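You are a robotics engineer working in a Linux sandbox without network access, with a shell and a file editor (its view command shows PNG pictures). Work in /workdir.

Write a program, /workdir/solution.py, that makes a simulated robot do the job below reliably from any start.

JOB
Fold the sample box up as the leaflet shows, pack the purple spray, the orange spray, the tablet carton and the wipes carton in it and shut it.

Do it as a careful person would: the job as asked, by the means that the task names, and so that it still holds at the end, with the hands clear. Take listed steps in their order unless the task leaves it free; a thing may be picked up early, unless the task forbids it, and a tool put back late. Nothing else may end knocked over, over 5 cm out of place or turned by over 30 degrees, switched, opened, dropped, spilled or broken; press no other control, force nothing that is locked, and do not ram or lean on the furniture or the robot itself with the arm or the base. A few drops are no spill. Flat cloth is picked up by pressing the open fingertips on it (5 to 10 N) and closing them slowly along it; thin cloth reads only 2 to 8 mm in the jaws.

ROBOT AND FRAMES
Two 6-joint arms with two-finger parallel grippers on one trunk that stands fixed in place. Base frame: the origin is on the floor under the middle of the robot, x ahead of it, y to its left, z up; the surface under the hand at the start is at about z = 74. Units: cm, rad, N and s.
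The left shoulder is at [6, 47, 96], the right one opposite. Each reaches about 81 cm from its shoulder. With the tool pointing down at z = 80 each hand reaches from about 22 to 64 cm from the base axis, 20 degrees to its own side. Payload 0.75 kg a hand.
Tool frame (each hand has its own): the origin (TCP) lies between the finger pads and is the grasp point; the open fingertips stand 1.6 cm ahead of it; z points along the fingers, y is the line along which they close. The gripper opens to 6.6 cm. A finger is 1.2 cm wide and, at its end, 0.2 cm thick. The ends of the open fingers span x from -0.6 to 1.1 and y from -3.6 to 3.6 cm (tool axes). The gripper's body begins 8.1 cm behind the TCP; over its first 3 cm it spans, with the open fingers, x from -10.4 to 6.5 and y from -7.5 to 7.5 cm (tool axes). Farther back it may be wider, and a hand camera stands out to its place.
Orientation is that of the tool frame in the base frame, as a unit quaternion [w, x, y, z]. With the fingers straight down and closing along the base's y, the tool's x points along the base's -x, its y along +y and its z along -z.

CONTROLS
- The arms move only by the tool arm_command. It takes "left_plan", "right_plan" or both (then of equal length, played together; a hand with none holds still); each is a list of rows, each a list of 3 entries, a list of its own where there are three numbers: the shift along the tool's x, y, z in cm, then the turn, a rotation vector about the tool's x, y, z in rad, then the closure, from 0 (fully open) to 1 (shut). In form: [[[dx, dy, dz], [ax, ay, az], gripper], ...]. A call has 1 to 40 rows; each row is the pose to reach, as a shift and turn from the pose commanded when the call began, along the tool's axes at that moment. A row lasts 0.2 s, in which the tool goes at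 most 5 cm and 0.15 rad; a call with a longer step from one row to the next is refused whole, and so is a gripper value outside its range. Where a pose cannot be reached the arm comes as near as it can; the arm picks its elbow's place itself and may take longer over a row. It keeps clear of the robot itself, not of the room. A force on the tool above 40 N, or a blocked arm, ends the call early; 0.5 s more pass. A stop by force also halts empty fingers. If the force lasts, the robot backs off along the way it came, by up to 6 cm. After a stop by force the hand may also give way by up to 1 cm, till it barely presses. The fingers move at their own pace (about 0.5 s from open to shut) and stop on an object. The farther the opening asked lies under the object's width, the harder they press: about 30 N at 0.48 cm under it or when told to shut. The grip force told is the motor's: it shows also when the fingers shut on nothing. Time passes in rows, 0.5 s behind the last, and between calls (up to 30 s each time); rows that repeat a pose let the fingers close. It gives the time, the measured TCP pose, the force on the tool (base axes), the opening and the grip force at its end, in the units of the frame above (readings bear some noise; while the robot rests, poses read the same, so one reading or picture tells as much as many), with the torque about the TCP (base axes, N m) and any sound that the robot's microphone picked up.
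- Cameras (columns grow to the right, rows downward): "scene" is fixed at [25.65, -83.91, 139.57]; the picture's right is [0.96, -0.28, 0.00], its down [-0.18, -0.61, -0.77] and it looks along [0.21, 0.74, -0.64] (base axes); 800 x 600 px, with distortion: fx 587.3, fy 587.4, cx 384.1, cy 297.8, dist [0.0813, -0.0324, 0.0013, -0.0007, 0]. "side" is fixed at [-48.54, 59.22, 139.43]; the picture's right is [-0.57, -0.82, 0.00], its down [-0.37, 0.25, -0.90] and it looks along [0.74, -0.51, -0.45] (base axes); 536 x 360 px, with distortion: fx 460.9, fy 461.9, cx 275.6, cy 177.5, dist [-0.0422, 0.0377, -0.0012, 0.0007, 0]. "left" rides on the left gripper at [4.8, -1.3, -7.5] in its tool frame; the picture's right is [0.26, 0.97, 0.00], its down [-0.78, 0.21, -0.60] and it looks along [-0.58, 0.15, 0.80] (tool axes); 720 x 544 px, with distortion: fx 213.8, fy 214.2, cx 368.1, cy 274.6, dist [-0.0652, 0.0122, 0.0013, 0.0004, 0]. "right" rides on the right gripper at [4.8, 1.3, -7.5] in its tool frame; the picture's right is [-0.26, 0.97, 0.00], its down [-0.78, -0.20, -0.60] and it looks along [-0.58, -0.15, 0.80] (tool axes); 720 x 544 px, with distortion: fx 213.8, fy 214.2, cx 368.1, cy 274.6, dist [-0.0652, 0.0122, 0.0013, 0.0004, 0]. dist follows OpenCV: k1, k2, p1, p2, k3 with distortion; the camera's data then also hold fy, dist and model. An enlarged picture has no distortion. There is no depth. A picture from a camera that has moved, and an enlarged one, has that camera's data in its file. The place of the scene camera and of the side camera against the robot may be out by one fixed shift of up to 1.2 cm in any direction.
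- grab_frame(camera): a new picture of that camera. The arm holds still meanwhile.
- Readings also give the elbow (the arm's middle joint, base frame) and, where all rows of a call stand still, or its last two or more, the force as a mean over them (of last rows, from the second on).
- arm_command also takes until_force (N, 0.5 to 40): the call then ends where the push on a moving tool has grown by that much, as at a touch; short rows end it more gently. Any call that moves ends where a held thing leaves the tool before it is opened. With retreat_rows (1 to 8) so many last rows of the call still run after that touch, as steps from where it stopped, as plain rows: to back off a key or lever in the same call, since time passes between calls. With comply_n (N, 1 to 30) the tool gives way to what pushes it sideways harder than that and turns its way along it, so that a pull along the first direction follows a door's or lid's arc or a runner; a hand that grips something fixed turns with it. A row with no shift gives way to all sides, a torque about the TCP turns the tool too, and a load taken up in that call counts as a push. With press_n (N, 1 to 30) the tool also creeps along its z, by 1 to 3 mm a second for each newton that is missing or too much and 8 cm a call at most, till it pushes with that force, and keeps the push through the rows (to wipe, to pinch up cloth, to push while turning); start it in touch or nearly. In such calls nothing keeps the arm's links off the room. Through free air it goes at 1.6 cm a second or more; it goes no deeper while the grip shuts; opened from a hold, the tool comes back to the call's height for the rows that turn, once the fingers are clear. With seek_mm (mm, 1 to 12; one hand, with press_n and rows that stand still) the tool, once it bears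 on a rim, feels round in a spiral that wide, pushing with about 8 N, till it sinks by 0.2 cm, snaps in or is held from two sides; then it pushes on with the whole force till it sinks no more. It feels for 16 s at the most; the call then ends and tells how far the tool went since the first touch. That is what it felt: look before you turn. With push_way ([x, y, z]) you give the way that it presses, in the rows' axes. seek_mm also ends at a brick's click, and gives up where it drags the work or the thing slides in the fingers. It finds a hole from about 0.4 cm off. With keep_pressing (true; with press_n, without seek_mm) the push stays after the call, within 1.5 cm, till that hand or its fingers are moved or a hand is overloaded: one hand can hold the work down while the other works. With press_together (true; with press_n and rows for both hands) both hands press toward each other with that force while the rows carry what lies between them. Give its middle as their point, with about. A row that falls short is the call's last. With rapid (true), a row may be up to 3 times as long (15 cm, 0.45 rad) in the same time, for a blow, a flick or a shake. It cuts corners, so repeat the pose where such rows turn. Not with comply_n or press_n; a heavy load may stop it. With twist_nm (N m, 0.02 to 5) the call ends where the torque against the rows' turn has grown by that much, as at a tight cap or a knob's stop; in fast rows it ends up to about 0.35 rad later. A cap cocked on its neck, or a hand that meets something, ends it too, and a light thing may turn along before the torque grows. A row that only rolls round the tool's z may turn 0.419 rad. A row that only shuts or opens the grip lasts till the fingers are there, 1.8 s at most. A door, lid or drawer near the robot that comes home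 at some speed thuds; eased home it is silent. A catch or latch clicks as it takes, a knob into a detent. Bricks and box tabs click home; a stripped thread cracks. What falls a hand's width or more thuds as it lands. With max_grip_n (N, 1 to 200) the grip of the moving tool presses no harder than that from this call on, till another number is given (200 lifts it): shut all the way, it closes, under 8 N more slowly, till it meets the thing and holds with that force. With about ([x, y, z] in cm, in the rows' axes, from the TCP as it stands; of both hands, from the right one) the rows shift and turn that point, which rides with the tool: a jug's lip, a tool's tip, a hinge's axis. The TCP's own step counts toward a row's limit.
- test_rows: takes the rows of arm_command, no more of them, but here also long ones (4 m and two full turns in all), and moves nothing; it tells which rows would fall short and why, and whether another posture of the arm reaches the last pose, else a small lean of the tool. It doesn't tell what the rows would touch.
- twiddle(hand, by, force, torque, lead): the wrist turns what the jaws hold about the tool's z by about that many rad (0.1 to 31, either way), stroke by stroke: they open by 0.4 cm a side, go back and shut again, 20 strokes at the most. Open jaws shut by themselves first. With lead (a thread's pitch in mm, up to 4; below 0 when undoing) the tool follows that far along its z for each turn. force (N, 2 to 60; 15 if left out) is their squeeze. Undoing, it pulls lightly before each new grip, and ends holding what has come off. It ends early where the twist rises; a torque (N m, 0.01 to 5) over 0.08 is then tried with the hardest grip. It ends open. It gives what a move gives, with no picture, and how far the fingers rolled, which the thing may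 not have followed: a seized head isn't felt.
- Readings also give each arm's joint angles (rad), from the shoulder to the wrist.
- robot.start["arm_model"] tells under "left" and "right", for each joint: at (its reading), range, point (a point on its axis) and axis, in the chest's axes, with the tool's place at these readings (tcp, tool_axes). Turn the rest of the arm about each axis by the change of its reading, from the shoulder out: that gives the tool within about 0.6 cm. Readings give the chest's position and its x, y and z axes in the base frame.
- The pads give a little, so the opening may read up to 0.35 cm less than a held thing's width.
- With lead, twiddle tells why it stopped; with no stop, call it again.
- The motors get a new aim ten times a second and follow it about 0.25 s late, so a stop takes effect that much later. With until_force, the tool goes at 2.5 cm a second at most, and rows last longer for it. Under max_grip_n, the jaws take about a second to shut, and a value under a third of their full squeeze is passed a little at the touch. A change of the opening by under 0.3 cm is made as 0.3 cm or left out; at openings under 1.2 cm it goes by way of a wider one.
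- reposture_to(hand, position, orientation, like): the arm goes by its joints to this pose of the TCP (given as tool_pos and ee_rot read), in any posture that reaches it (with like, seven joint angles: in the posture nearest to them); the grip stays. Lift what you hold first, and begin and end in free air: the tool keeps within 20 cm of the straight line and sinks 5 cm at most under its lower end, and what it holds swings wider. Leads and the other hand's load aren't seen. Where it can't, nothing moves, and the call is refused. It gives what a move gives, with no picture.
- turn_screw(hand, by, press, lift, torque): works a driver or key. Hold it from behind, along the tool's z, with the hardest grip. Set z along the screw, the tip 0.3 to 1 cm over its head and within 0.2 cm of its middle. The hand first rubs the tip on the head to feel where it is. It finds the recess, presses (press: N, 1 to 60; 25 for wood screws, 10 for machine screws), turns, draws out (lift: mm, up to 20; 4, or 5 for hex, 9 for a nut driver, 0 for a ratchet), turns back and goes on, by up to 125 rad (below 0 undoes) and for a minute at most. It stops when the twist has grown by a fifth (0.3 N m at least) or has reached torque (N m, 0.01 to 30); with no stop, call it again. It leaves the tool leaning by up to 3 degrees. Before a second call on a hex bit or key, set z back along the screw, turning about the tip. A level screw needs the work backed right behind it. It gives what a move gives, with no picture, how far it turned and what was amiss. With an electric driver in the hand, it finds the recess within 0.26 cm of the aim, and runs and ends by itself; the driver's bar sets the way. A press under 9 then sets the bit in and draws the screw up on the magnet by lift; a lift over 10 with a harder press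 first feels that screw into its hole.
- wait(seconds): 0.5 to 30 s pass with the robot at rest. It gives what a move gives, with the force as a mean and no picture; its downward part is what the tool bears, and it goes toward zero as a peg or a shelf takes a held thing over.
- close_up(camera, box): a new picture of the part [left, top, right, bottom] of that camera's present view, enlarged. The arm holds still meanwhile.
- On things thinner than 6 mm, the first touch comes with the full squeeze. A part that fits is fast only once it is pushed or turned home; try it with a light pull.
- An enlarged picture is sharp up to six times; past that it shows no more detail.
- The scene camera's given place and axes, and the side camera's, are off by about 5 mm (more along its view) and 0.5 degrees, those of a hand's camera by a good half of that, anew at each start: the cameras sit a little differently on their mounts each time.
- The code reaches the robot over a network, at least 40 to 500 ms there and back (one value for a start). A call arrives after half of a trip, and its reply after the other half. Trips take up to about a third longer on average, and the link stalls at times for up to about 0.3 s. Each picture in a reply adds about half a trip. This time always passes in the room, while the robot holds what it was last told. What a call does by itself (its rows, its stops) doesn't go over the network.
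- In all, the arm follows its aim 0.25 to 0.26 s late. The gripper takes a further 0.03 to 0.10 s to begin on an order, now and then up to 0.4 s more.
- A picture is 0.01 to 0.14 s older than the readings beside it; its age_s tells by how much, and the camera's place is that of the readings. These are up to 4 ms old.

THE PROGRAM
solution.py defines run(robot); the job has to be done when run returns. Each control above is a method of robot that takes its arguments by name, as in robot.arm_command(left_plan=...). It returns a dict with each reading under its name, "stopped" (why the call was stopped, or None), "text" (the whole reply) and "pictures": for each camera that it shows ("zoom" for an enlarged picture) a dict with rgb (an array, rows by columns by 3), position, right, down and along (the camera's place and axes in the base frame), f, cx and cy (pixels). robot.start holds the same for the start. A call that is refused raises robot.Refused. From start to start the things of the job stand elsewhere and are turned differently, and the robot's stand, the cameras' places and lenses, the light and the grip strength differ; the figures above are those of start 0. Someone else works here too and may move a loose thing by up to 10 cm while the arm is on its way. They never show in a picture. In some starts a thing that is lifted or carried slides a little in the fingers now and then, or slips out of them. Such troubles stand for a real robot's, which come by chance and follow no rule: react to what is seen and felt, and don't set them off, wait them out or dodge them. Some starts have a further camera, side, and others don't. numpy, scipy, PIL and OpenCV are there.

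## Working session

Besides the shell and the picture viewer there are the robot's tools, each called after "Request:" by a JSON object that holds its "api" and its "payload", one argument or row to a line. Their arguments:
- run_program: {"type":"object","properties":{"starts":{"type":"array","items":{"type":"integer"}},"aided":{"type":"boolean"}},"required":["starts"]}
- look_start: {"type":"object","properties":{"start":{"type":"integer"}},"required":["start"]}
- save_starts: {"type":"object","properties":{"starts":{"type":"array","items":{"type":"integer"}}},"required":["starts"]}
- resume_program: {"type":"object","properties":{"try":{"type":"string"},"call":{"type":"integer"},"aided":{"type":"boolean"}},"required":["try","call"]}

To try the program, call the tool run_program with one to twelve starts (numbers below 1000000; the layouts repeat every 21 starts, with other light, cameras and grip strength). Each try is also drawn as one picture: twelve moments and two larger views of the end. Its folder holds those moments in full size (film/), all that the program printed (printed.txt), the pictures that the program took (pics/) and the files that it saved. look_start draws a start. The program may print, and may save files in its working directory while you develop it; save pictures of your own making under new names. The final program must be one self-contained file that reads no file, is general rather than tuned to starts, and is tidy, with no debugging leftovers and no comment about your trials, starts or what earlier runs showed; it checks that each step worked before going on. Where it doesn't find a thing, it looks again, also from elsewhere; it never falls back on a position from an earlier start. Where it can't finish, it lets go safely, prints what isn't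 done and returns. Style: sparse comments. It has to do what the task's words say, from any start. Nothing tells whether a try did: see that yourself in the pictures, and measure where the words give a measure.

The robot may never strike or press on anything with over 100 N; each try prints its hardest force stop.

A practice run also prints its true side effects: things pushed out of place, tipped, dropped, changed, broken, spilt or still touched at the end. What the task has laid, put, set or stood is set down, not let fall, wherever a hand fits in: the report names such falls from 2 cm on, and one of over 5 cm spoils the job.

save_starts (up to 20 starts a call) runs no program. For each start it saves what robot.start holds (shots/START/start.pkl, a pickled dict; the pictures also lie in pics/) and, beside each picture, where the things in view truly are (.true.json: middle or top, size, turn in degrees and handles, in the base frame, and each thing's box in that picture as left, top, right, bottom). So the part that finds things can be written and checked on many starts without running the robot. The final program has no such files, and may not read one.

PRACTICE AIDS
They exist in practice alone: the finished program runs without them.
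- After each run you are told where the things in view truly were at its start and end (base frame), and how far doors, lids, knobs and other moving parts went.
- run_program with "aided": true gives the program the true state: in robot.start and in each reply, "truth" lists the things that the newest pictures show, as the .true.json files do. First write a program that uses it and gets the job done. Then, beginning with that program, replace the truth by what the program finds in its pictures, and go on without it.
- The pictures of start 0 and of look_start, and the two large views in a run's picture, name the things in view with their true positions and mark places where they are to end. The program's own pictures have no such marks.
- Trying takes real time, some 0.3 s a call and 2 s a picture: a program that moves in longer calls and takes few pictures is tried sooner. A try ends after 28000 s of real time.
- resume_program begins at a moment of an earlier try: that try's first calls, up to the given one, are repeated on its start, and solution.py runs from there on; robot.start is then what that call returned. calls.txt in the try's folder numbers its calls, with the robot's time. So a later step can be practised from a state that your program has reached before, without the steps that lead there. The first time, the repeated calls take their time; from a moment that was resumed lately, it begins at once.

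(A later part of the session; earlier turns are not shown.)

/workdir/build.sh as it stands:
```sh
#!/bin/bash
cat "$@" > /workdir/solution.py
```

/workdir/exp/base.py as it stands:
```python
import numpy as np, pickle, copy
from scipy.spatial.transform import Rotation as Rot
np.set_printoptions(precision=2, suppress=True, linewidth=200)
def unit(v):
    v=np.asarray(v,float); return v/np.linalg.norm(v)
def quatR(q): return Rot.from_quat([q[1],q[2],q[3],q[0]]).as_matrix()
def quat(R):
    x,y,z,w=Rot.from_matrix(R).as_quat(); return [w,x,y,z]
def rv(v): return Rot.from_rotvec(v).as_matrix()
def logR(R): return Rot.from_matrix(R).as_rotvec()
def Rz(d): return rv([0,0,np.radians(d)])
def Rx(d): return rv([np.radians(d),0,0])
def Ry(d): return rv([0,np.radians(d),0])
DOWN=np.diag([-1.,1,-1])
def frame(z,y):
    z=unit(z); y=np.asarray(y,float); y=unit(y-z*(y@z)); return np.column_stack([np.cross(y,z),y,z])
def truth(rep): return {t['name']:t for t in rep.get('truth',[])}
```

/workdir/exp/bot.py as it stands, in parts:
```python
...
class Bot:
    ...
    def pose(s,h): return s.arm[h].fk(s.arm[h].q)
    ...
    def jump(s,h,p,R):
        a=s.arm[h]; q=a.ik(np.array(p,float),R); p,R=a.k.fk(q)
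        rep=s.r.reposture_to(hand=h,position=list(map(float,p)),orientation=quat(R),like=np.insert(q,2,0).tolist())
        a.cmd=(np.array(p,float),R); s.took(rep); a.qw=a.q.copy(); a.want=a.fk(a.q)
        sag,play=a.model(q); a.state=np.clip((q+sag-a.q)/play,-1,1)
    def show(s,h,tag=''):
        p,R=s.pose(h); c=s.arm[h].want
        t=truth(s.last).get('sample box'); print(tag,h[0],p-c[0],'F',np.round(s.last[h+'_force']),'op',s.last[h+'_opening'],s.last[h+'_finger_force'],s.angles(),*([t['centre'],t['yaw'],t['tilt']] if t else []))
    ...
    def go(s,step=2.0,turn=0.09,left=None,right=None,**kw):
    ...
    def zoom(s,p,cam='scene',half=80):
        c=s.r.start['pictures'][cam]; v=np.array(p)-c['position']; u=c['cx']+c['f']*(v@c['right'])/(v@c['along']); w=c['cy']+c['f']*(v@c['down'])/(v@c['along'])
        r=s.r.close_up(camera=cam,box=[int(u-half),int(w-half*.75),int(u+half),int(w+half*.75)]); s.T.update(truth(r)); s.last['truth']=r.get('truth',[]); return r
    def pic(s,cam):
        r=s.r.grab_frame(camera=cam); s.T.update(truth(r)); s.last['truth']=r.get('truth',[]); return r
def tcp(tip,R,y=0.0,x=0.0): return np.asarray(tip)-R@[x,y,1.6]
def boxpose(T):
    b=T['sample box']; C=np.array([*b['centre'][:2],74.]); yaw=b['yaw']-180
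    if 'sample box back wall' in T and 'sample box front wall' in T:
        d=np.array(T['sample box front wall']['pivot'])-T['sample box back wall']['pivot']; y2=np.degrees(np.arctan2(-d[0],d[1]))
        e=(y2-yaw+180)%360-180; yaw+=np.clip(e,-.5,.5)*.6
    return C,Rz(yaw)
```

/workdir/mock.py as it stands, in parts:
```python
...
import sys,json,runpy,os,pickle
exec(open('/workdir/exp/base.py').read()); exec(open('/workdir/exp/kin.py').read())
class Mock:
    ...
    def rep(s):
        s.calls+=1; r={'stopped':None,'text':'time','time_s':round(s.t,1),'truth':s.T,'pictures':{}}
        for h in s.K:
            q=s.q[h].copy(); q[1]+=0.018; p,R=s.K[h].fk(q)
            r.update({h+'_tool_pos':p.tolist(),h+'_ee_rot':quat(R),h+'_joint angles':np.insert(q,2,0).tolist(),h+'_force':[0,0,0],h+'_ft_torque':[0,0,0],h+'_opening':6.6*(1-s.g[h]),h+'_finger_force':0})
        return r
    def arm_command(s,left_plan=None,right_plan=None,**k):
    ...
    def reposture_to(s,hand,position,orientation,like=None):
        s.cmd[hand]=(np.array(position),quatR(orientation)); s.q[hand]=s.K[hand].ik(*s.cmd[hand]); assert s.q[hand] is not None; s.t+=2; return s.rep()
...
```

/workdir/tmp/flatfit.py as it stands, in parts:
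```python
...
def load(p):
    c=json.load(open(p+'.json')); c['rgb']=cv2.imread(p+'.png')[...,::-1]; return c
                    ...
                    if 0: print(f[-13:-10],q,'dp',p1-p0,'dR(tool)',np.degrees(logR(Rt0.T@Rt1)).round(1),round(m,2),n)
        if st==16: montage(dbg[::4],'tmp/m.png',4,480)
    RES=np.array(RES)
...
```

Request:
{"api": "resume_program", "payload": {
  "try": "015_start9",
  "call": 12,
  "aided": true
}}

```text
start 9: the program ran to its end; ended at 46 s after 4 calls; force stops 0; side effects: none; picture: runs/016_start9/film.png
truly, at the start (base frame, cm): sample box middle [38.3, -8.9, 74.1], turned 176.0 degrees; purple spray middle [27.6, 26.2, 76.1], turned -92.0 degrees; sample box inside top [38.3, -9.1, 74.3], turned 176.0 degrees; orange spray middle [27.4, 19.8, 76.1], turned -92.0 degrees; tablet carton middle [50.3, 14.1, 75.1], turned 4.0 degrees; wipes carton middle [51.7, 25.2, 75.0], turned 37.0 degrees; bottle rest middle [27.4, 23.0, 74.6], turned -92.0 degrees; sample box right side middle [26.3, -8.1, 74.1], turned to 0.0 degrees (shut 90.0, open 0.0); sample box right front ear middle [27.0, 2.6, 74.1], turned to -0.0 degrees (shut 90.0, open 0.0); sample box inner wall middle [39.4, 7.0, 74.1], turned to 0.0 degrees (shut 90.0, open 0.0); sample box right back ear middle [25.6, -18.6, 74.1], turned to 0.0 degrees (shut 90.0, open 0.0); sample box front wall middle [39.0, 1.6, 74.1], turned to -0.0 degrees (shut 90.0, open 0.0); sample box wall top middle [39.2, 4.4, 74.1], turned to -0.0 degrees (shut 90.0, open 0.0); sample box back wall middle [37.6, -19.5, 74.1], turned to -0.0 degrees (shut 90.0, open 0.0); sample box left side middle [50.3, -9.7, 74.1], turned to 0.0 degrees (shut 90.0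, open 0.0); sample box right lid wing middle [25.9, -29.1, 74.1], turned to 0.0 degrees (shut 90.0, open 0.0)
truly, at the end (base frame, cm): sample box middle [38.1, -8.2, 74.2], turned 177.0 degrees; purple spray middle [27.6, 26.2, 76.1], turned -92.0 degrees; sample box inside top [38.1, -8.4, 74.3], turned 177.0 degrees; orange spray middle [27.4, 19.8, 76.1], turned -92.0 degrees; tablet carton middle [50.3, 14.1, 75.1], turned 4.0 degrees; wipes carton middle [51.7, 25.2, 75.0], turned 37.0 degrees; sample box left back ear middle [49.6, -19.3, 74.6], turned to 10.6 degrees (shut 90.0, open 0.0); sample box left side middle [50.2, -8.8, 74.1], turned to -0.0 degrees (shut 90.0, open 0.0); sample box back wall middle [37.5, -18.8, 74.2], turned to 0.0 degrees (shut 90.0, open 0.0); sample box left lid wing middle [48.0, -29.7, 74.2], turned to 0.0 degrees (shut 90.0, open 0.0); sample box lid middle [37.0, -28.8, 74.2], turned to -0.0 degrees (shut 90.0, open 0.0); sample box left front ear middle [50.7, 1.9, 74.2], turned to 0.0 degrees (shut 90.0, open 0.0); sample box front wall middle [38.7, 2.4, 74.2], turned to -0.0 degrees (shut 90.0, open 0.0); sample box right back ear middle [25.5, -18.1, 74.2], turned to 0.0 degrees (shut 90.0, open 0.0); sample box lid flap middle [36.5, -38.4, 74.2], turned to 0.0 degrees (shut 90.0, open 0.0); sample box wall top middle [38.8, 5.1, 74.2], turned to 0.0 degrees (shut 90.0, open 0.0)
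truly, parts that move: sample box right side turns from 90 (shut) to 0 (open) degrees: 0 at the start, 0 to 0 on the way, 0 at the end; sample box right front ear turns from 90 (shut) to 0 (open) degrees: -0 at the start, -0 to -0 on the way, -0 at the end; sample box inner wall turns from 90 (shut) to 0 (open) degrees: 0 at the start, 0 to 0 on the way, 0 at the end; sample box right back ear turns from 90 (shut) to 0 (open) degrees: 0 at the start, 0 to 0 on the way, 0 at the end; sample box front wall turns from 90 (shut) to 0 (open) degrees: -0 at the start, -0 to -0 on the way, -0 at the end; sample box wall top turns from 90 (shut) to 0 (open) degrees: -0 at the start, -0 to -0 on the way, 0 at the end; sample box back wall turns from 90 (shut) to 0 (open) degrees: -0 at the start, -0 to 0.1 on the way, 0 at the end; sample box left side turns from 90 (shut) to 0 (open) degrees: 0 at the start, 0 to 0 on the way, -0 at the end
33.1
10.6
10.6
10.6
10.6
```

```bash
cd /workdir && cat > exp/e12.py <<'EOF'
def ang(b,n):
    t=truth(b.last).get('sample box '+n); return None if t is None else t['now']
def run(robot):
    b=Bot(robot); C,B=boxpose(b.T)
    b.jump('left',[30,30,100],DOWN)
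    R=B@Rz(90)@DOWN
    b.jump('right',tcp(C+B@[10,-8,15],R),R)
    for tilt,grip,xi in ((-2.8,14,8.2),(-2.8,20,8.2),(-2.8,28,8.2)):
        b.pic('right'); C,B=boxpose(b.T); W=lambda *v: C+B@np.array(v)
        Rf=lambda a:B@Ry(-a)@Rz(90)@DOWN; R=Rf(tilt); sg=np.sign(R[:,1]@B@[1,0,0]); Y=-3
        b.go(right=[(tcp(W(xi,Y,2),R,-3.3*sg),R,0)])
        b.go(step=.5,right=[(tcp(W(xi,Y,.3),R,-3.3*sg),R,0),(None,None,0,[0,0,-20])])
        b.go(right=[(None,None,1)]*2,max_grip_n=7)
        op=b.last['right_opening']; p,Rn=b.pose('right')
        print('--',tilt,grip,'op',op,b.last['right_finger_force'],'tips',B.T@(p+Rn@[0,-op/2*sg,1.6]-C),B.T@(p+Rn@[0,op/2*sg,1.6]-C))
        tip=b.arm['right'].want[0]+R@[0,-op/2*sg,1.6]; out=[]
        for a in (0,0,5,10,15,22,30,38):
            R=Rf(a); op=b.last['right_opening']
            b.go(turn=.04,right=[(tcp(tip,R,-op/2*sg),R,1)],max_grip_n=grip if out else 7); a1=ang(b,'left side')
            out.append((a,a1,b.last['right_opening'],b.last['right_finger_force']))
            if b.last['right_opening']<op-1: break
        b.pic('right'); print(out,ang(b,'left side'))
        if len(out)==8: b.zoom(W(12,Y,3))
        g=1-b.last['right_opening']/6.6
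        b.go(right=[(None,None,max(0,g-.1),[0,0,0]),(b.arm['right'].want[0]-R[:,2]*6,None,max(0,g-.1))])
        b.go(right=[(None,Rf(0),0)]); b.pic('right'); b.show('right','rel')
        if ang(b,'left side')>2: break
EOF
./build.sh exp/base.py exp/kin.py exp/bot.py exp/e12.py && sed -i 's/^exec(open/exec(open/' mock.py && python3 mock.py 9 2>&1| tail -4
```

```text
-- -2.8 28 op 0.0 0 tips [10.24 -4.39 -3.57] [10.24 -4.39 -3.57]
[(0, 0.0, 0.0, 0), (0, 0.0, 0.0, 0), (5, 0.0, 0.0, 0), (10, 0.0, 0.0, 0), (15, 0.0, 0.0, 0), (22, 0.0, 0.0, 0), (30, 0.0, 0.0, 0), (38, 0.0, 0.0, 0)] 0.0
rel r [ 0.21  0.1  -0.03] F [0 0 0] op 6.6 0  [38.3, -8.9, 74.1] 176.0 0
mock ok 75.6 41
```

Request:
{"api": "run_program", "payload": {
  "starts": [9],
  "aided": true
}}

```text
start 9: the program ran to its end; ended at 26 s after 16 calls; force stops 0; side effects: none; picture: runs/017_start9/film.png
truly, at the start (base frame, cm): sample box middle [38.3, -8.9, 74.1], turned 176.0 degrees; purple spray middle [27.6, 26.2, 76.1], turned -92.0 degrees; sample box inside top [38.3, -9.1, 74.3], turned 176.0 degrees; orange spray middle [27.4, 19.8, 76.1], turned -92.0 degrees; tablet carton middle [50.3, 14.1, 75.1], turned 4.0 degrees; wipes carton middle [51.7, 25.2, 75.0], turned 37.0 degrees; bottle rest middle [27.4, 23.0, 74.6], turned -92.0 degrees; sample box right side middle [26.3, -8.1, 74.1], turned to 0.0 degrees (shut 90.0, open 0.0); sample box right front ear middle [27.0, 2.6, 74.1], turned to -0.0 degrees (shut 90.0, open 0.0); sample box inner wall middle [39.4, 7.0, 74.1], turned to 0.0 degrees (shut 90.0, open 0.0); sample box right back ear middle [25.6, -18.6, 74.1], turned to 0.0 degrees (shut 90.0, open 0.0); sample box front wall middle [39.0,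 1.6, 74.1], turned to -0.0 degrees (shut 90.0, open 0.0); sample box wall top middle [39.2, 4.4, 74.1], turned to -0.0 degrees (shut 90.0, open 0.0); sample box back wall middle [37.6, -19.5, 74.1], turned to -0.0 degrees (shut 90.0, open 0.0); sample box left side middle [50.3, -9.7, 74.1], turned to 0.0 degrees (shut 90.0, open 0.0); sample box right lid wing middle [25.9, -29.1, 74.1], turned to 0.0 degrees (shut 90.0, open 0.0)
truly, at the end (base frame, cm): sample box middle [38.5, -9.0, 74.2], turned 176.0 degrees; purple spray middle [27.6, 26.2, 76.1], turned -92.0 degrees; sample box inside top [38.4, -9.2, 74.3], turned 176.0 degrees; orange spray middle [27.4, 19.8, 76.1], turned -92.0 degrees; tablet carton middle [50.3, 14.1, 75.1], turned 4.0 degrees; wipes carton middle [51.7, 25.2, 75.0], turned 37.0 degrees; sample box left side middle [50.5, -9.8, 74.4], turned to 6.8 degrees (shut 90.0, open 0.0); sample box left back ear middle [49.7, -20.3, 74.4], turned to 0.0 degrees (shut 90.0, open 0.0); sample box back wall middle [37.7, -19.6, 74.2], turned to 0.0 degrees (shut 90.0, open 0.0); sample box left front ear middle [51.2, 0.9, 74.4], turned to -0.0 degrees (shut 90.0, open 0.0); sample box front wall middle [39.2, 1.6, 74.2], turned to 0.1 degrees (shut 90.0, open 0.0); sample box wall top middle [39.4, 4.3, 74.2], turned to -0.0 degrees (shut 90.0, open 0.0); sample box left lid wing middle [48.0, -30.6, 74.2], turned to 0.0 degrees (shut 90.0, open 0.0); sample box lid middle [37.0, -29.6, 74.2], turned to -0.0 degrees (shut 90.0, open 0.0); sample box right side middle [26.4, -8.2, 74.2], turned to 0.0 degrees (shut 90.0, open 0.0); sample box inner wall middle [39.6, 7.0, 74.2], turned to -0.0 degrees (shut 90.0, open 0.0)
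truly, parts that move: sample box right side turns from 90 (shut) to 0 (open) degrees: 0 at the start, 0 to 0 on the way, 0 at the end; sample box right front ear turns from 90 (shut) to 0 (open) degrees: -0 at the start, -0 to -0 on the way, -0 at the end; sample box inner wall turns from 90 (shut) to 0 (open) degrees: 0 at the start, 0 to 0 on the way, -0 at the end; sample box right back ear turns from 90 (shut) to 0 (open) degrees: 0 at the start, 0 to 0 on the way, 0 at the end; sample box front wall turns from 90 (shut) to 0 (open) degrees: -0 at the start, -0 to 0.1 on the way, 0.1 at the end; sample box wall top turns from 90 (shut) to 0 (open) degrees: -0 at the start, -0 to -0 on the way, -0 at the end; sample box back wall turns from 90 (shut) to 0 (open) degrees: -0 at the start, -0 to -0 on the way, 0 at the end; sample box left side turns from 90 (shut) to 0 (open) degrees: 0 at the start, 0 to 23 on the way, 6.8 at the end
-- -2.8 14 op 6.36 4.9 tips [ 8.35 -3.1   0.26] [14.7  -3.08 -0.04]
[(0, 3.1, 6.18, 7.6), (0, 3.2, 6.18, 12.3), (5, 9.5, 6.14, 11.8), (10, 16.4, 6.1, 11.5), (15, 23.0, 6.03, 11.7), (22, 6.8, 4.14, 0.1)] 6.8
rel r [-0.01  0.06  0.25] F [-18. -14.   1.] op 6.59 0.0 ls=7 [38.5, -9.0, 74.2] 176.0 0
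```

```bash
cd /workdir
cat > tmp/lay.py <<'EOF'
import json,numpy as np
exec(open('exp/base.py').read())
for n in range(20):
    T={}
    for c in ['scene','left','right','side']:
        try:
            for t in json.load(open(f'shots/{n}/pics/000_{c}.true.json'))['things']: T[t['name']]=t
        except FileNotFoundError: pass
    b=T['sample box']; C=np.array(b['centre'][:2]); yaw=(b['yaw'])%360-180; B=Rz(yaw)[:2,:2]
    loc=lambda p:B.T@(np.array(p[:2])-C)
    d=lambda p,s:np.linalg.norm(C+B@p-[6,47*s])
    f=lambda k:'(%.0f,%.0f)'%tuple(loc(T[k]['centre'])) if k in T else '-'
    print(n,C,round(yaw),'Rsh(%.0f,%.0f)'%tuple(loc([6,-47])),'Lsh(%.0f,%.0f)'%tuple(loc([6,47])),'farfront R%.0f L%.0f'%(d([8,7],-1),d([8,7],1)),'inner R%.0f L%.0f'%(d([0,15],-1),d([0,15],1)),'nearx %.0f %.0f %.0f'%((C+B@[-14.4,7])[0],(C+B@[-14.4,-7])[0],(C+B@[-13.1,-22])[0]),'rest',f('bottle rest'),'tab',f('tablet carton'),'wip',f('wipes carton'),[k for k in T if not k.startswith('sample') and k not in('bottle rest','tablet carton','wipes carton','purple spray','orange spray')],f('box leaflet'))
EOF
python3 tmp/lay.py
```

```text
0 [ 43.4 -14.5] -15 Rsh(-28,-41) Lsh(-52,50) farfront R60 L74 inner R63 L63 nearx 31 28 25 rest (-17,29) tab (14,36) wip (2,35) [] -
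1 [42.3 -7.9] -5 Rsh(-33,-42) Lsh(-41,52) farfront R64 L66 inner R66 L55 nearx 29 27 27 rest (-8,31) tab (5,26) wip (14,37) [] -
2 [44.7 -5.1] 2 Rsh(-40,-41) Lsh(-37,53) farfront R68 L65 inner R69 L53 nearx 30 31 32 rest - tab (19,17) wip (19,26) [] -
3 [ 44.8 -18.3] 2 Rsh(-40,-27) Lsh(-36,67) farfront R59 L74 inner R58 L63 nearx 30 31 32 rest (-3,32) tab (13,21) wip (18,32) [] -
4 [45.1 -3.2] -9 Rsh(-32,-49) Lsh(-46,43) farfront R69 L66 inner R72 L54 nearx 32 30 29 rest (-9,25) tab (4,29) wip (17,28) [] -
5 [46.2 -2.8] 22 Rsh(-54,-26) Lsh(-19,61) farfront R70 L60 inner R68 L50 nearx 30 35 42 rest (8,27) tab (33,17) wip (21,13) [] -
6 [47.9 -7.4] 15 Rsh(-51,-27) Lsh(-26,63) farfront R68 L66 inner R66 L55 nearx 32 36 41 rest (-1,30) tab (31,24) wip (19,28) [] -
7 [42.3 -9.8] 7 Rsh(-41,-32) Lsh(-29,61) farfront R63 L65 inner R62 L54 nearx 27 29 32 rest (-3,33) tab (11,36) wip (15,26) [] -
8 [44.4 -7.2] -19 Rsh(-23,-50) Lsh(-54,39) farfront R65 L70 inner R69 L59 nearx 33 29 25 rest (-14,27) tab (3,28) wip (10,39) [] -
9 [38.3 -8.9] -4 Rsh(-30,-40) Lsh(-36,54) farfront R60 L64 inner R63 L53 nearx 24 23 24 rest (-13,31) tab (10,24) wip (11,35) [] -
10 [43.9 -9.6] 25 Rsh(-50,-18) Lsh(-10,67) farfront R63 L63 inner R60 L53 nearx 28 34 41 rest (4,29) tab (17,25) wip (29,17) [] -
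11 [ 46.  -11.4] 26 Rsh(-52,-14) Lsh(-10,70) farfront R63 L66 inner R59 L56 nearx 30 36 44 rest (3,30) tab (17,28) wip (24,23) [] -
12 [ 43.3 -13. ] 14 Rsh(-44,-24) Lsh(-22,67) farfront R61 L67 inner R59 L57 nearx 28 31 36 rest (0,31) tab (17,19) wip (23,27) [] -
13 [43.4 -9.1] -27 Rsh(-16,-51) Lsh(-59,33) farfront R63 L72 inner R68 L61 nearx 34 27 22 rest (-20,20) tab (-8,24) wip (2,35) [] -
14 [ 41.8 -18.6] -11 Rsh(-30,-35) Lsh(-48,58) farfront R56 L75 inner R58 L64 nearx 29 26 25 rest (-13,34) tab (3,32) wip (14,42) [] -
15 [35.9 -3.9] -28 Rsh(-6,-52) Lsh(-50,31) farfront R61 L63 inner R67 L53 nearx 26 20 14 rest (-18,20) tab (-7,31) wip (7,29) [] -
16 [41.3 -4.1] -4 Rsh(-32,-45) Lsh(-39,49) farfront R66 L63 inner R68 L51 nearx 27 26 27 rest (-2,26) tab (12,28) wip (19,31) [] -
17 [39.9 -8.4] -26 Rsh(-14,-50) Lsh(-55,35) farfront R61 L69 inner R66 L58 nearx 30 24 18 rest (-13,24) tab (1,26) wip (13,28) [] -
18 [45.5 -5.3] 11 Rsh(-47,-33) Lsh(-29,59) farfront R68 L64 inner R67 L52 nearx 30 33 37 rest (-10,31) tab (3,33) wip (10,30) [] -
19 [35.3 -6.8] 31 Rsh(-46,-19) Lsh(3,61) farfront R60 L54 inner R57 L46 nearx 19 27 35 rest - tab (33,9) wip (23,17) [] -
```

```bash
cd /workdir && cat > exp/e13.py <<'EOF'
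def run(robot):
    b=Bot(robot); c=robot.start['pictures']['scene']; cp=np.array(c['position']); print(cp)
    b.jump('left',[30,40,105],DOWN)
    P=np.array([42,-22,98.]); v=unit(P-cp); dn=unit(np.array([0,0,-1.])+v*v[2]); s=np.cross(v,dn)
    out=[]
    for R in (frame(dn,v),frame(dn,s),frame(dn,-s),frame(s*np.sign(s[0]),v),frame(unit(s*np.sign(s[0])-v),dn)):
        try:
            b.jump('right',P+R[:,2]*8,R); z=b.zoom(P,half=125)['pictures']['zoom']; out.append((b.pose('right'),z))
        except Exception as e: print('no',e)
    pickle.dump(out,open('hand.pkl','wb'))
EOF
./build.sh exp/base.py exp/kin.py exp/bot.py exp/e13.py && python3 mock.py 9 2>&1| tail -6
```

```text
[ 25.55 -65.87 155.84]
mock ok 12 6
```

Request:
{"api": "run_program", "payload": {
  "starts": [9],
  "aided": true
}}

```text
start 9: the program ran to its end; ended at 11 s after 10 calls; force stops 0; side effects: none; picture: runs/018_start9/film.png
truly, at the start (base frame, cm): sample box middle [38.3, -8.9, 74.1], turned 176.0 degrees; purple spray middle [27.6, 26.2, 76.1], turned -92.0 degrees; sample box inside top [38.3, -9.1, 74.3], turned 176.0 degrees; orange spray middle [27.4, 19.8, 76.1], turned -92.0 degrees; tablet carton middle [50.3, 14.1, 75.1], turned 4.0 degrees; wipes carton middle [51.7, 25.2, 75.0], turned 37.0 degrees; bottle rest middle [27.4, 23.0, 74.6], turned -92.0 degrees; sample box right side middle [26.3, -8.1, 74.1], turned to 0.0 degrees (shut 90.0, open 0.0); sample box right front ear middle [27.0, 2.6, 74.1], turned to -0.0 degrees (shut 90.0, open 0.0); sample box inner wall middle [39.4, 7.0, 74.1], turned to 0.0 degrees (shut 90.0, open 0.0); sample box right back ear middle [25.6, -18.6, 74.1], turned to 0.0 degrees (shut 90.0, open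 0.0); sample box front wall middle [39.0, 1.6, 74.1], turned to -0.0 degrees (shut 90.0, open 0.0); sample box wall top middle [39.2, 4.4, 74.1], turned to -0.0 degrees (shut 90.0, open 0.0); sample box back wall middle [37.6, -19.5, 74.1], turned to -0.0 degrees (shut 90.0, open 0.0); sample box left side middle [50.3, -9.7, 74.1], turned to 0.0 degrees (shut 90.0, open 0.0); sample box right lid wing middle [25.9, -29.1, 74.1], turned to 0.0 degrees (shut 90.0, open 0.0)
truly, at the end (base frame, cm): sample box middle [38.3, -8.9, 74.1], turned 176.0 degrees; purple spray middle [27.6, 26.2, 76.1], turned -92.0 degrees; sample box inside top [38.3, -9.1, 74.3], turned 176.0 degrees; orange spray middle [27.4, 19.8, 76.1], turned -92.0 degrees; tablet carton middle [50.3, 14.1, 75.1], turned 4.0 degrees; wipes carton middle [51.7, 25.2, 75.0], turned 37.0 degrees; sample box left back ear middle [49.6, -20.2, 74.1], turned to 0.0 degrees (shut 90.0, open 0.0); sample box left lid wing middle [47.9, -30.6, 74.1], turned to 0.0 degrees (shut 90.0, open 0.0); sample box back wall middle [37.6, -19.5, 74.1], turned to -0.0 degrees (shut 90.0, open 0.0); sample box lid middle [36.9, -29.5, 74.1], turned to 0.0 degrees (shut 90.0, open 0.0); sample box left side middle [50.3, -9.7, 74.1], turned to 0.0 degrees (shut 90.0, open 0.0); sample box lid flap middle [36.3, -39.1, 74.1], turned to 0.0 degrees (shut 90.0, open 0.0); sample box right lid wing middle [25.9, -29.1, 74.1], turned to 0.0 degrees (shut 90.0, open 0.0); box leaflet middle [75.3, -8.4, 87.3], turned -89.0 degrees; sample box right back ear middle [25.6, -18.6, 74.1], turned to 0.0 degrees (shut 90.0, open 0.0); sample box left front ear middle [51.0, 1.0, 74.1], turned to -0.0 degrees (shut 90.0, open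 0.0)
truly, parts that move: sample box right side turns from 90 (shut) to 0 (open) degrees: 0 at the start, 0 to 0 on the way, 0 at the end; sample box right front ear turns from 90 (shut) to 0 (open) degrees: -0 at the start, -0 to -0 on the way, -0 at the end; sample box inner wall turns from 90 (shut) to 0 (open) degrees: 0 at the start, 0 to 0 on the way, 0 at the end; sample box right back ear turns from 90 (shut) to 0 (open) degrees: 0 at the start, 0 to 0 on the way, 0 at the end; sample box front wall turns from 90 (shut) to 0 (open) degrees: -0 at the start, -0 to -0 on the way, -0 at the end; sample box wall top turns from 90 (shut) to 0 (open) degrees: -0 at the start, -0 to -0 on the way, -0 at the end; sample box back wall turns from 90 (shut) to 0 (open) degrees: -0 at the start, -0 to -0 on the way, -0 at the end; sample box left side turns from 90 (shut) to 0 (open) degrees: 0 at the start, 0 to 0 on the way, 0 at the end
[ 25.55 -65.87 155.84]
no it found no way there; nothing moved
```

```bash
cd /workdir && cat > tmp/handview.py <<'EOF'
import pickle,numpy as np,cv2
D=pickle.load(open('runs/018_start9/hand.pkl','rb')); ims=[]
for (p,R),z in D[:4]:
    al=R.T@np.array(z['along']); k=np.argmax(abs(al)); print(al.round(2),z['rgb'].shape)
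    ax=[i for i in range(3) if i!=k]; s=24
    U,V=np.meshgrid(np.arange(-12*s,12*s)/s,np.arange(-24*s,3*s)/s)
    P=np.zeros(U.shape+(3,)); P[...,ax[0]]=U; P[...,ax[1]]=V
    v=P@R.T+p-z['position']; d=v@z['along']
    im=cv2.remap(z['rgb'],(z['cx']+z['f']*(v@z['right'])/d).astype('f4'),(z['cy']+z['f']*(v@z['down'])/d).astype('f4'),cv2.INTER_LINEAR)
    im=(255*(im/255.)**.5).astype('u1')
    for a in range(-12,12,2):
        for c in range(-24,3,2): cv2.circle(im,((a+12)*s,(c+24)*s),1,(255,0,0),-1)
        cv2.putText(im,str(a),((a+12)*s-6,12),0,.4,(255,255,0))
    for c in range(-22,3,2): cv2.putText(im,str(c),(0,(c+24)*s+4),0,.4,(255,255,0))
    cv2.putText(im,'xyz'[ax[0]]+' '+'xyz'[ax[1]]+' look %+d'%np.sign(al[k]),(40,640),0,.6,(255,255,0))
    ims.append(im[...,::-1])
cv2.imwrite('tmp/m.png',np.hstack(ims[:3]))
EOF
python3 tmp/handview.py
```

```text
[0.11 0.99 0.02] (602, 800, 3)
[-0.99  0.11  0.  ] (602, 800, 3)
[ 0.99 -0.1  -0.  ] (602, 800, 3)
[-0.03  0.99 -0.11] (602, 800, 3)
```

View /workdir/tmp/m.png

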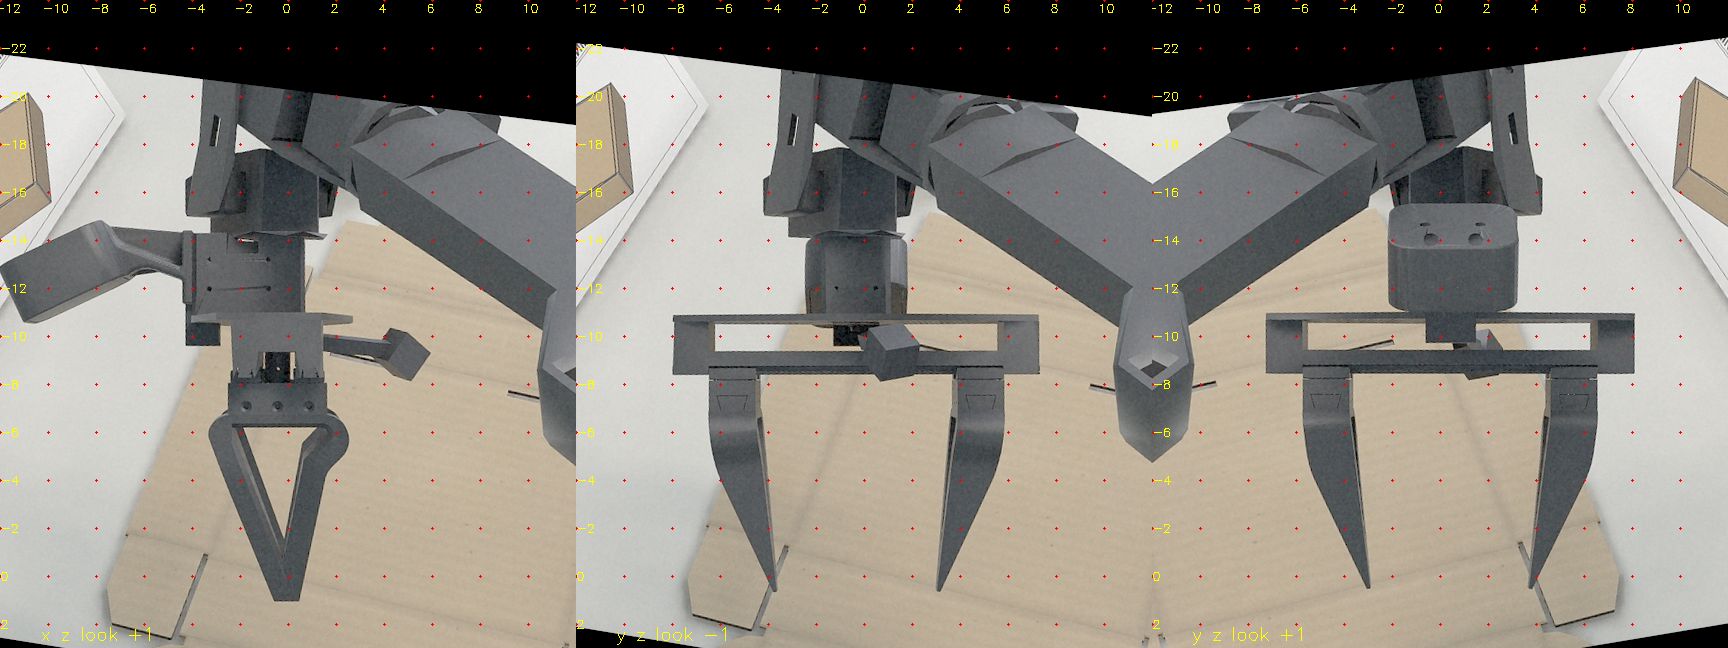

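```bash
cd /workdir && cat > src/a_math.py <<'EOF'
import itertools
from collections import namedtuple

import cv2
import numpy as np
from scipy.optimize import least_squares
from scipy.spatial import ConvexHull
from scipy.spatial.transform import Rotation

HANDS = ('left', 'right')
TABLE = 74.0
OPEN = 6.6
EX, EY, UP = np.eye(3)


class Trouble(Exception):
    """A step cannot be done as planned."""


def unit(v):
    v = np.asarray(v, float)
    return v / np.linalg.norm(v)


def turn(vector):
    return cv2.Rodrigues(np.asarray(vector, float))[0]


def about(axis, degrees):
    return turn(np.asarray(axis, float) * np.radians(degrees))


def rotvec(R):
    return Rotation.from_matrix(R).as_rotvec()


def frame(z, y):
    z = unit(z)
    y = unit(y - z * (y @ z))
    return np.column_stack([np.cross(y, z), y, z])


def sind(a):
    return np.sin(np.radians(a))


def cosd(a):
    return np.cos(np.radians(a))


def wrap(degrees, period=360):
    return (degrees + period / 2) % period - period / 2


EOF
cat > src/b_arm.py <<'EOF'
# ---------------------------------------------------------------- arms

Pose = namedtuple('Pose', 'p R w push', defaults=(OPEN, (0, 0, 0)))
TIP_Z, TIP_X, TIP_HALF, TIP_THICK, FACE_LEAN = 1.6, 0.25, 0.58, 0.2, 0.1


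def tip_pose(point, R, w, side=0, push=(0, 0, 0)):
    """Pose that puts the lowest corner of a fingertip (side -1 or 1; 0: between them) at point."""
    x = TIP_X - TIP_HALF * np.clip(R[2, 0] / 0.05, -1, 1)
    return Pose(point - R @ [x, side * (w / 2 + TIP_THICK), TIP_Z], R, w, push)


def blend(a, b, f):
    return Pose(a.p + (b.p - a.p) * f, a.R @ turn(rotvec(a.R.T @ b.R) * f), a.w + (b.w - a.w) * f,
                np.add(a.push, np.subtract(b.push, a.push) * f))


def between(start, way, step, swing):
    """The poses of way with as many put between that no step is longer than step and swing."""
    rows = []
    for goal in way:
        n = max(np.linalg.norm(goal.p - start.p) / step, np.linalg.norm(rotvec(start.R.T @ goal.R)) / swing,
                np.linalg.norm(np.subtract(goal.push, start.push)) / 7, abs(goal.w - start.w) / 1.5, 1)
        n = int(np.ceil(n - 1e-6))
        rows += [blend(start, goal, (i + 1) / n) for i in range(n)]
        start = goal
    return rows


class Arm:
    """Kinematics of one arm, its calibration, and what its soft joints have to be told."""
    UPPER, CRANK, FORE, HAND = np.hypot(30, 6), np.arctan2(6, 30), 30.0, 20.0
    LOW = np.array([-3.054, -1.815, 0.035, -3.054, -1.832, -3.054])
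    HIGH = np.array([3.054, 1.221, 3.106, 3.054, 2.199, 3.054])
    PLAY = np.array([2.5, 18, 8.3, 3.3, 4.8, 3.8]) / 1000
    STIFF = np.array([300, 200, 420, 90, 140, 20])

    def __init__(self, hand):
        self.hand = hand
        self.side = 1 if hand == 'left' else -1
        self.base = np.array([6.0, 47.0 * self.side, 96.0])
        self.sign = np.array([-self.side, 1, 1, -self.side, 1, -self.side])
        self.calibrate(np.zeros(12))
        self.q = self.goal = self.want = self.told = None
        self.lag, self.bias = np.zeros(6), np.zeros(6)

    def calibrate(self, errors):
        """errors: joint offsets (rad), shift (cm) and tilt (rad) of the arm's foot."""
        self.offsets, self.shift, self.tilt = errors[:6], errors[6:9], turn(errors[9:12])

    def chain(self, q):
        a = q * self.sign
        R1 = turn(UP * a[0])
        elbow = self.base + R1 @ [np.sin(a[1] + self.CRANK), 0, np.cos(a[1] + self.CRANK)] * self.UPPER
        R3 = R1 @ turn(EY * (a[1] + a[2]))
        wrist = elbow + R3[:, 2] * self.FORE
        R4 = R3 @ turn(UP * a[3])
        R = R4 @ turn(EY * a[4]) @ turn(UP * a[5])
        axes = np.array([UP, R1[:, 1], R1[:, 1], R3[:, 2], R4[:, 1], R[:, 2]]) * self.sign[:, None]
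        return wrist + R[:, 2] * self.HAND, R, axes, np.array([self.base, self.base, elbow, wrist, wrist, wrist])

    def place(self, q):
        """Where the tool truly is at these joint readings."""
        p, R = self.chain(q + self.offsets)[:2]
        return self.base + self.shift + self.tilt @ (p - self.base), self.tilt @ R

    def solve(self, p, R):
        """Joint readings that truly put the tool there, or None."""
        R = self.tilt.T @ R
        wrist = self.tilt.T @ (p - self.shift - self.base) - R[:, 2] * self.HAND
        c = (wrist @ wrist - self.UPPER ** 2 - self.FORE ** 2) / (2 * self.UPPER * self.FORE)
        if abs(c) > 1:
            return None
        bend, waist = np.arccos(c), np.arctan2(wrist[1], wrist[0])
        rise = (np.arctan2(np.hypot(wrist[0], wrist[1]), wrist[2])
                - np.arctan2(self.FORE * np.sin(bend), self.UPPER + self.FORE * c))
        M = (turn(UP * waist) @ turn(EY * (rise + bend))).T @ R
        q = [waist, rise - self.CRANK, bend + self.CRANK, np.arctan2(M[1, 2], M[0, 2]),
             np.arccos(np.clip(M[2, 2], -1, 1)), np.arctan2(M[2, 1], -M[2, 0])]
        return q * self.sign - self.offsets

    def slack(self, q):
        """How far (rad) the joints are from their stops and from a straight wrist."""
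        if q is None:
            return -1.0
        return min((q - self.LOW).min(), (self.HIGH - q).min(), q[4] - 0.3)

    def sag(self, q):
        _, R, axes, _ = self.chain(q)
        hand = axes @ np.cross(UP, R[:, 2])
        upper, fore = np.sin(q[1] + self.CRANK), np.sin(q[1] + q[2])
        return np.array([0, 21 * upper + 12.5 * fore, 5.5 * fore, 8 * hand[3], 5 * hand[4], 0]) / 1000

    def aim(self, pose):
        """The pose to command next, allowing for sag, friction and the push that is wanted."""
        q = self.solve(pose.p, pose.R)
        if self.slack(q) < 0:
            raise Trouble(f'the {self.hand} arm cannot reach {np.round(pose.p)}')
        p, R, axes, points = self.chain(q)
        q = q + np.cross(axes, p + R[:, 2] * TIP_Z - points) @ pose.push / 100 / self.STIFF
        moving = np.abs(q - self.goal) > 0.001
        self.lag[moving] = np.sign(q - self.goal)[moving]
        self.goal[moving] = q[moving]
        self.want = pose
        return self.chain(self.goal - self.sag(q) - self.bias + self.PLAY * self.lag)[:2]


class Body:
    """Both arms and the calls that move them."""

    def __init__(self, robot):
        self.robot = robot
        self.arm = {h: Arm(h) for h in HANDS}
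        self.read(robot.start)

    def read(self, reply):
        self.reply = reply
        for h, arm in self.arm.items():
            arm.q = np.delete(reply[h + '_joint angles'], 2)

    def opening(self, hand):
        return self.reply[hand + '_opening']

    def squeeze(self, hand):
        return self.reply[hand + '_finger_force']

    def pose(self, hand):
        return Pose(*self.arm[hand].place(self.arm[hand].q), self.opening(hand))

    def rezero(self, hand):
        """Command an absolute pose at the arm's present place, since rows count from the last command."""
        arm = self.arm[hand]
        q = np.clip(arm.q - arm.sag(arm.q), arm.LOW + 0.005, arm.HIGH - 0.005)
        p, R = arm.chain(q)[:2]
        try:
            self.read(self.robot.reposture_to(
                hand=hand, position=p.tolist(), like=np.insert(q, 2, 0).tolist(),
                orientation=np.roll(Rotation.from_matrix(R).as_quat(), 1).tolist()))
        except self.robot.Refused:
            pass
        w = arm.want.w if arm.want else self.opening(hand)
        arm.told, arm.goal, arm.want = (p, R), arm.q.copy(), self.pose(hand)._replace(w=w)
        arm.lag, arm.bias = np.clip((q + arm.sag(q) - arm.q) / arm.PLAY, -1, 1), np.zeros(6)

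    def move(self, ways, step=2.0, swing=0.09, **options):
        """Take each hand through its list of poses."""
        for h in ways:
            if self.arm[h].told is None:
                self.rezero(h)
        rows = {h: between(self.arm[h].want, way, step, swing) for h, way in ways.items()}
        count = max(map(len, rows.values()))
        try:
            aims = {h: [(*self.arm[h].aim(r), r.w) for r in rows[h] + rows[h][-1:] * (count - len(rows[h]))]
                    for h in ways}
            for i in range(0, count, 40):
                self.send({h: aims[h][i:i + 40] for h in ways}, options)
        except Trouble:
            for h in ways:
                self.arm[h].told = None
            raise

    def send(self, aims, options):
        plans = {}
        for h, rows in aims.items():
            p0, R0 = self.arm[h].told
            plans[h + '_plan'] = [[(R0.T @ (p - p0)).tolist(), rotvec(R0.T @ R).tolist(),
                                   float(np.clip(1 - w / OPEN, 0, 1))] for p, R, w in rows]
        try:
            verdict = self.robot.test_rows(**plans)
            if any('fall short' in key for key in verdict):
                raise Trouble('a move would fall short: ' + verdict['text'])
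            self.read(self.robot.arm_command(**plans, **options))
        except self.robot.Refused as why:
            raise Trouble(f'a move was refused: {why}')
        if self.reply['stopped']:
            raise Trouble(f"a move was stopped: {self.reply['stopped']}")
        for h, rows in aims.items():
            self.arm[h].told = rows[-1][:2]

    def trim(self, hand):
        """Learn by how much the joints have missed their goal in free air."""
        arm = self.arm[hand]
        arm.bias += np.clip(arm.q - arm.goal, -0.015, 0.015)


EOF
grep -rn "fall short" runs/*/printed.txt | head -5 | cut -c1-600; cat exp/e6.py
```

```text
runs/010_start9/printed.txt:2:y along x 80 right hand would fall short: row 22, 23, 24, 25, 26, 27, 28, 29, 30, 31, 32, 33, 34, 35, 36, 37, 38, 39, 40 (row 22: the arm would meet the robot's body; short by 0.4 cm and 0.0 rad; no clear posture reaches the last pose from here)
runs/010_start9/printed.txt:4:cam to robot 80 right hand would fall short: row 30, 31, 32, 33, 34, 35, 36, 37, 38, 39, 40 (row 30: the arm would meet the robot's body; short by 0.7 cm and 0.0 rad; no clear posture reaches the last pose from here)
runs/010_start9/printed.txt:5:['stopped', 'text', 'right hand would fall short', 'pictures']
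runs/010_start9/printed.txt:6:rail-rail right hand would fall short: row 27, 28, 29, 30 (row 27: the arm would meet the other arm; short by 0.4 cm and 0.0 rad; no clear posture reaches the last pose from here; it does with the tool turned by [0.192, -0.192, 0.0] rad about the base axes)
runs/010_start9/printed.txt:7:bracket-bracket right hand would fall short: row 23, 24, 25, 26, 27, 28, 29, 30 (row 23: the arm would meet the other arm; short by 0.7 cm and 0.0 rad; no clear posture reaches the last pose from here; it does with the tool turned by [0.0, -0.524, 0.0] rad about the base axes)
def run(robot):
    b=Bot(robot)
    def test(h,p,R,n=1):
        p0,R0=b.arm[h].cmd
        r=robot.test_rows(**{h+'_plan':[[(R0.T@(p0+(np.array(p)-p0)*(i+1)/n-p0)).tolist(),logR(R0.T@R).tolist(),0] for i in range(n)]}); return r
    def goto(h,p,R):
        robot.reposture_to(hand=h,position=p,orientation=quat(R)); b.arm[h].cmd=(np.array(p,float),R)
    goto('left',[30,35,100],DOWN)
    for R,nm in((Rz(90)@DOWN,'y along x'),(DOWN,'cam to robot')):
        for z in (90,80):
            goto('right',[34,-12,z],R); r=test('right',[14,-12,z],R,40); print(nm,z,r['text'][:420] if z==90 or 1 else '')
    print(list(r))
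    for R,RL,nm in((DOWN,DOWN,'rail-rail'),(Rz(90)@DOWN,Rz(-90)@DOWN,'bracket-bracket'),(Rz(-90)@DOWN,Rz(90)@DOWN,'cam-cam')):
        goto('right',[36,-25,86],R); goto('left',[36,10,86],RL); r=test('right',[36,5,86],R,30); print(nm,r['text'][:300])
```

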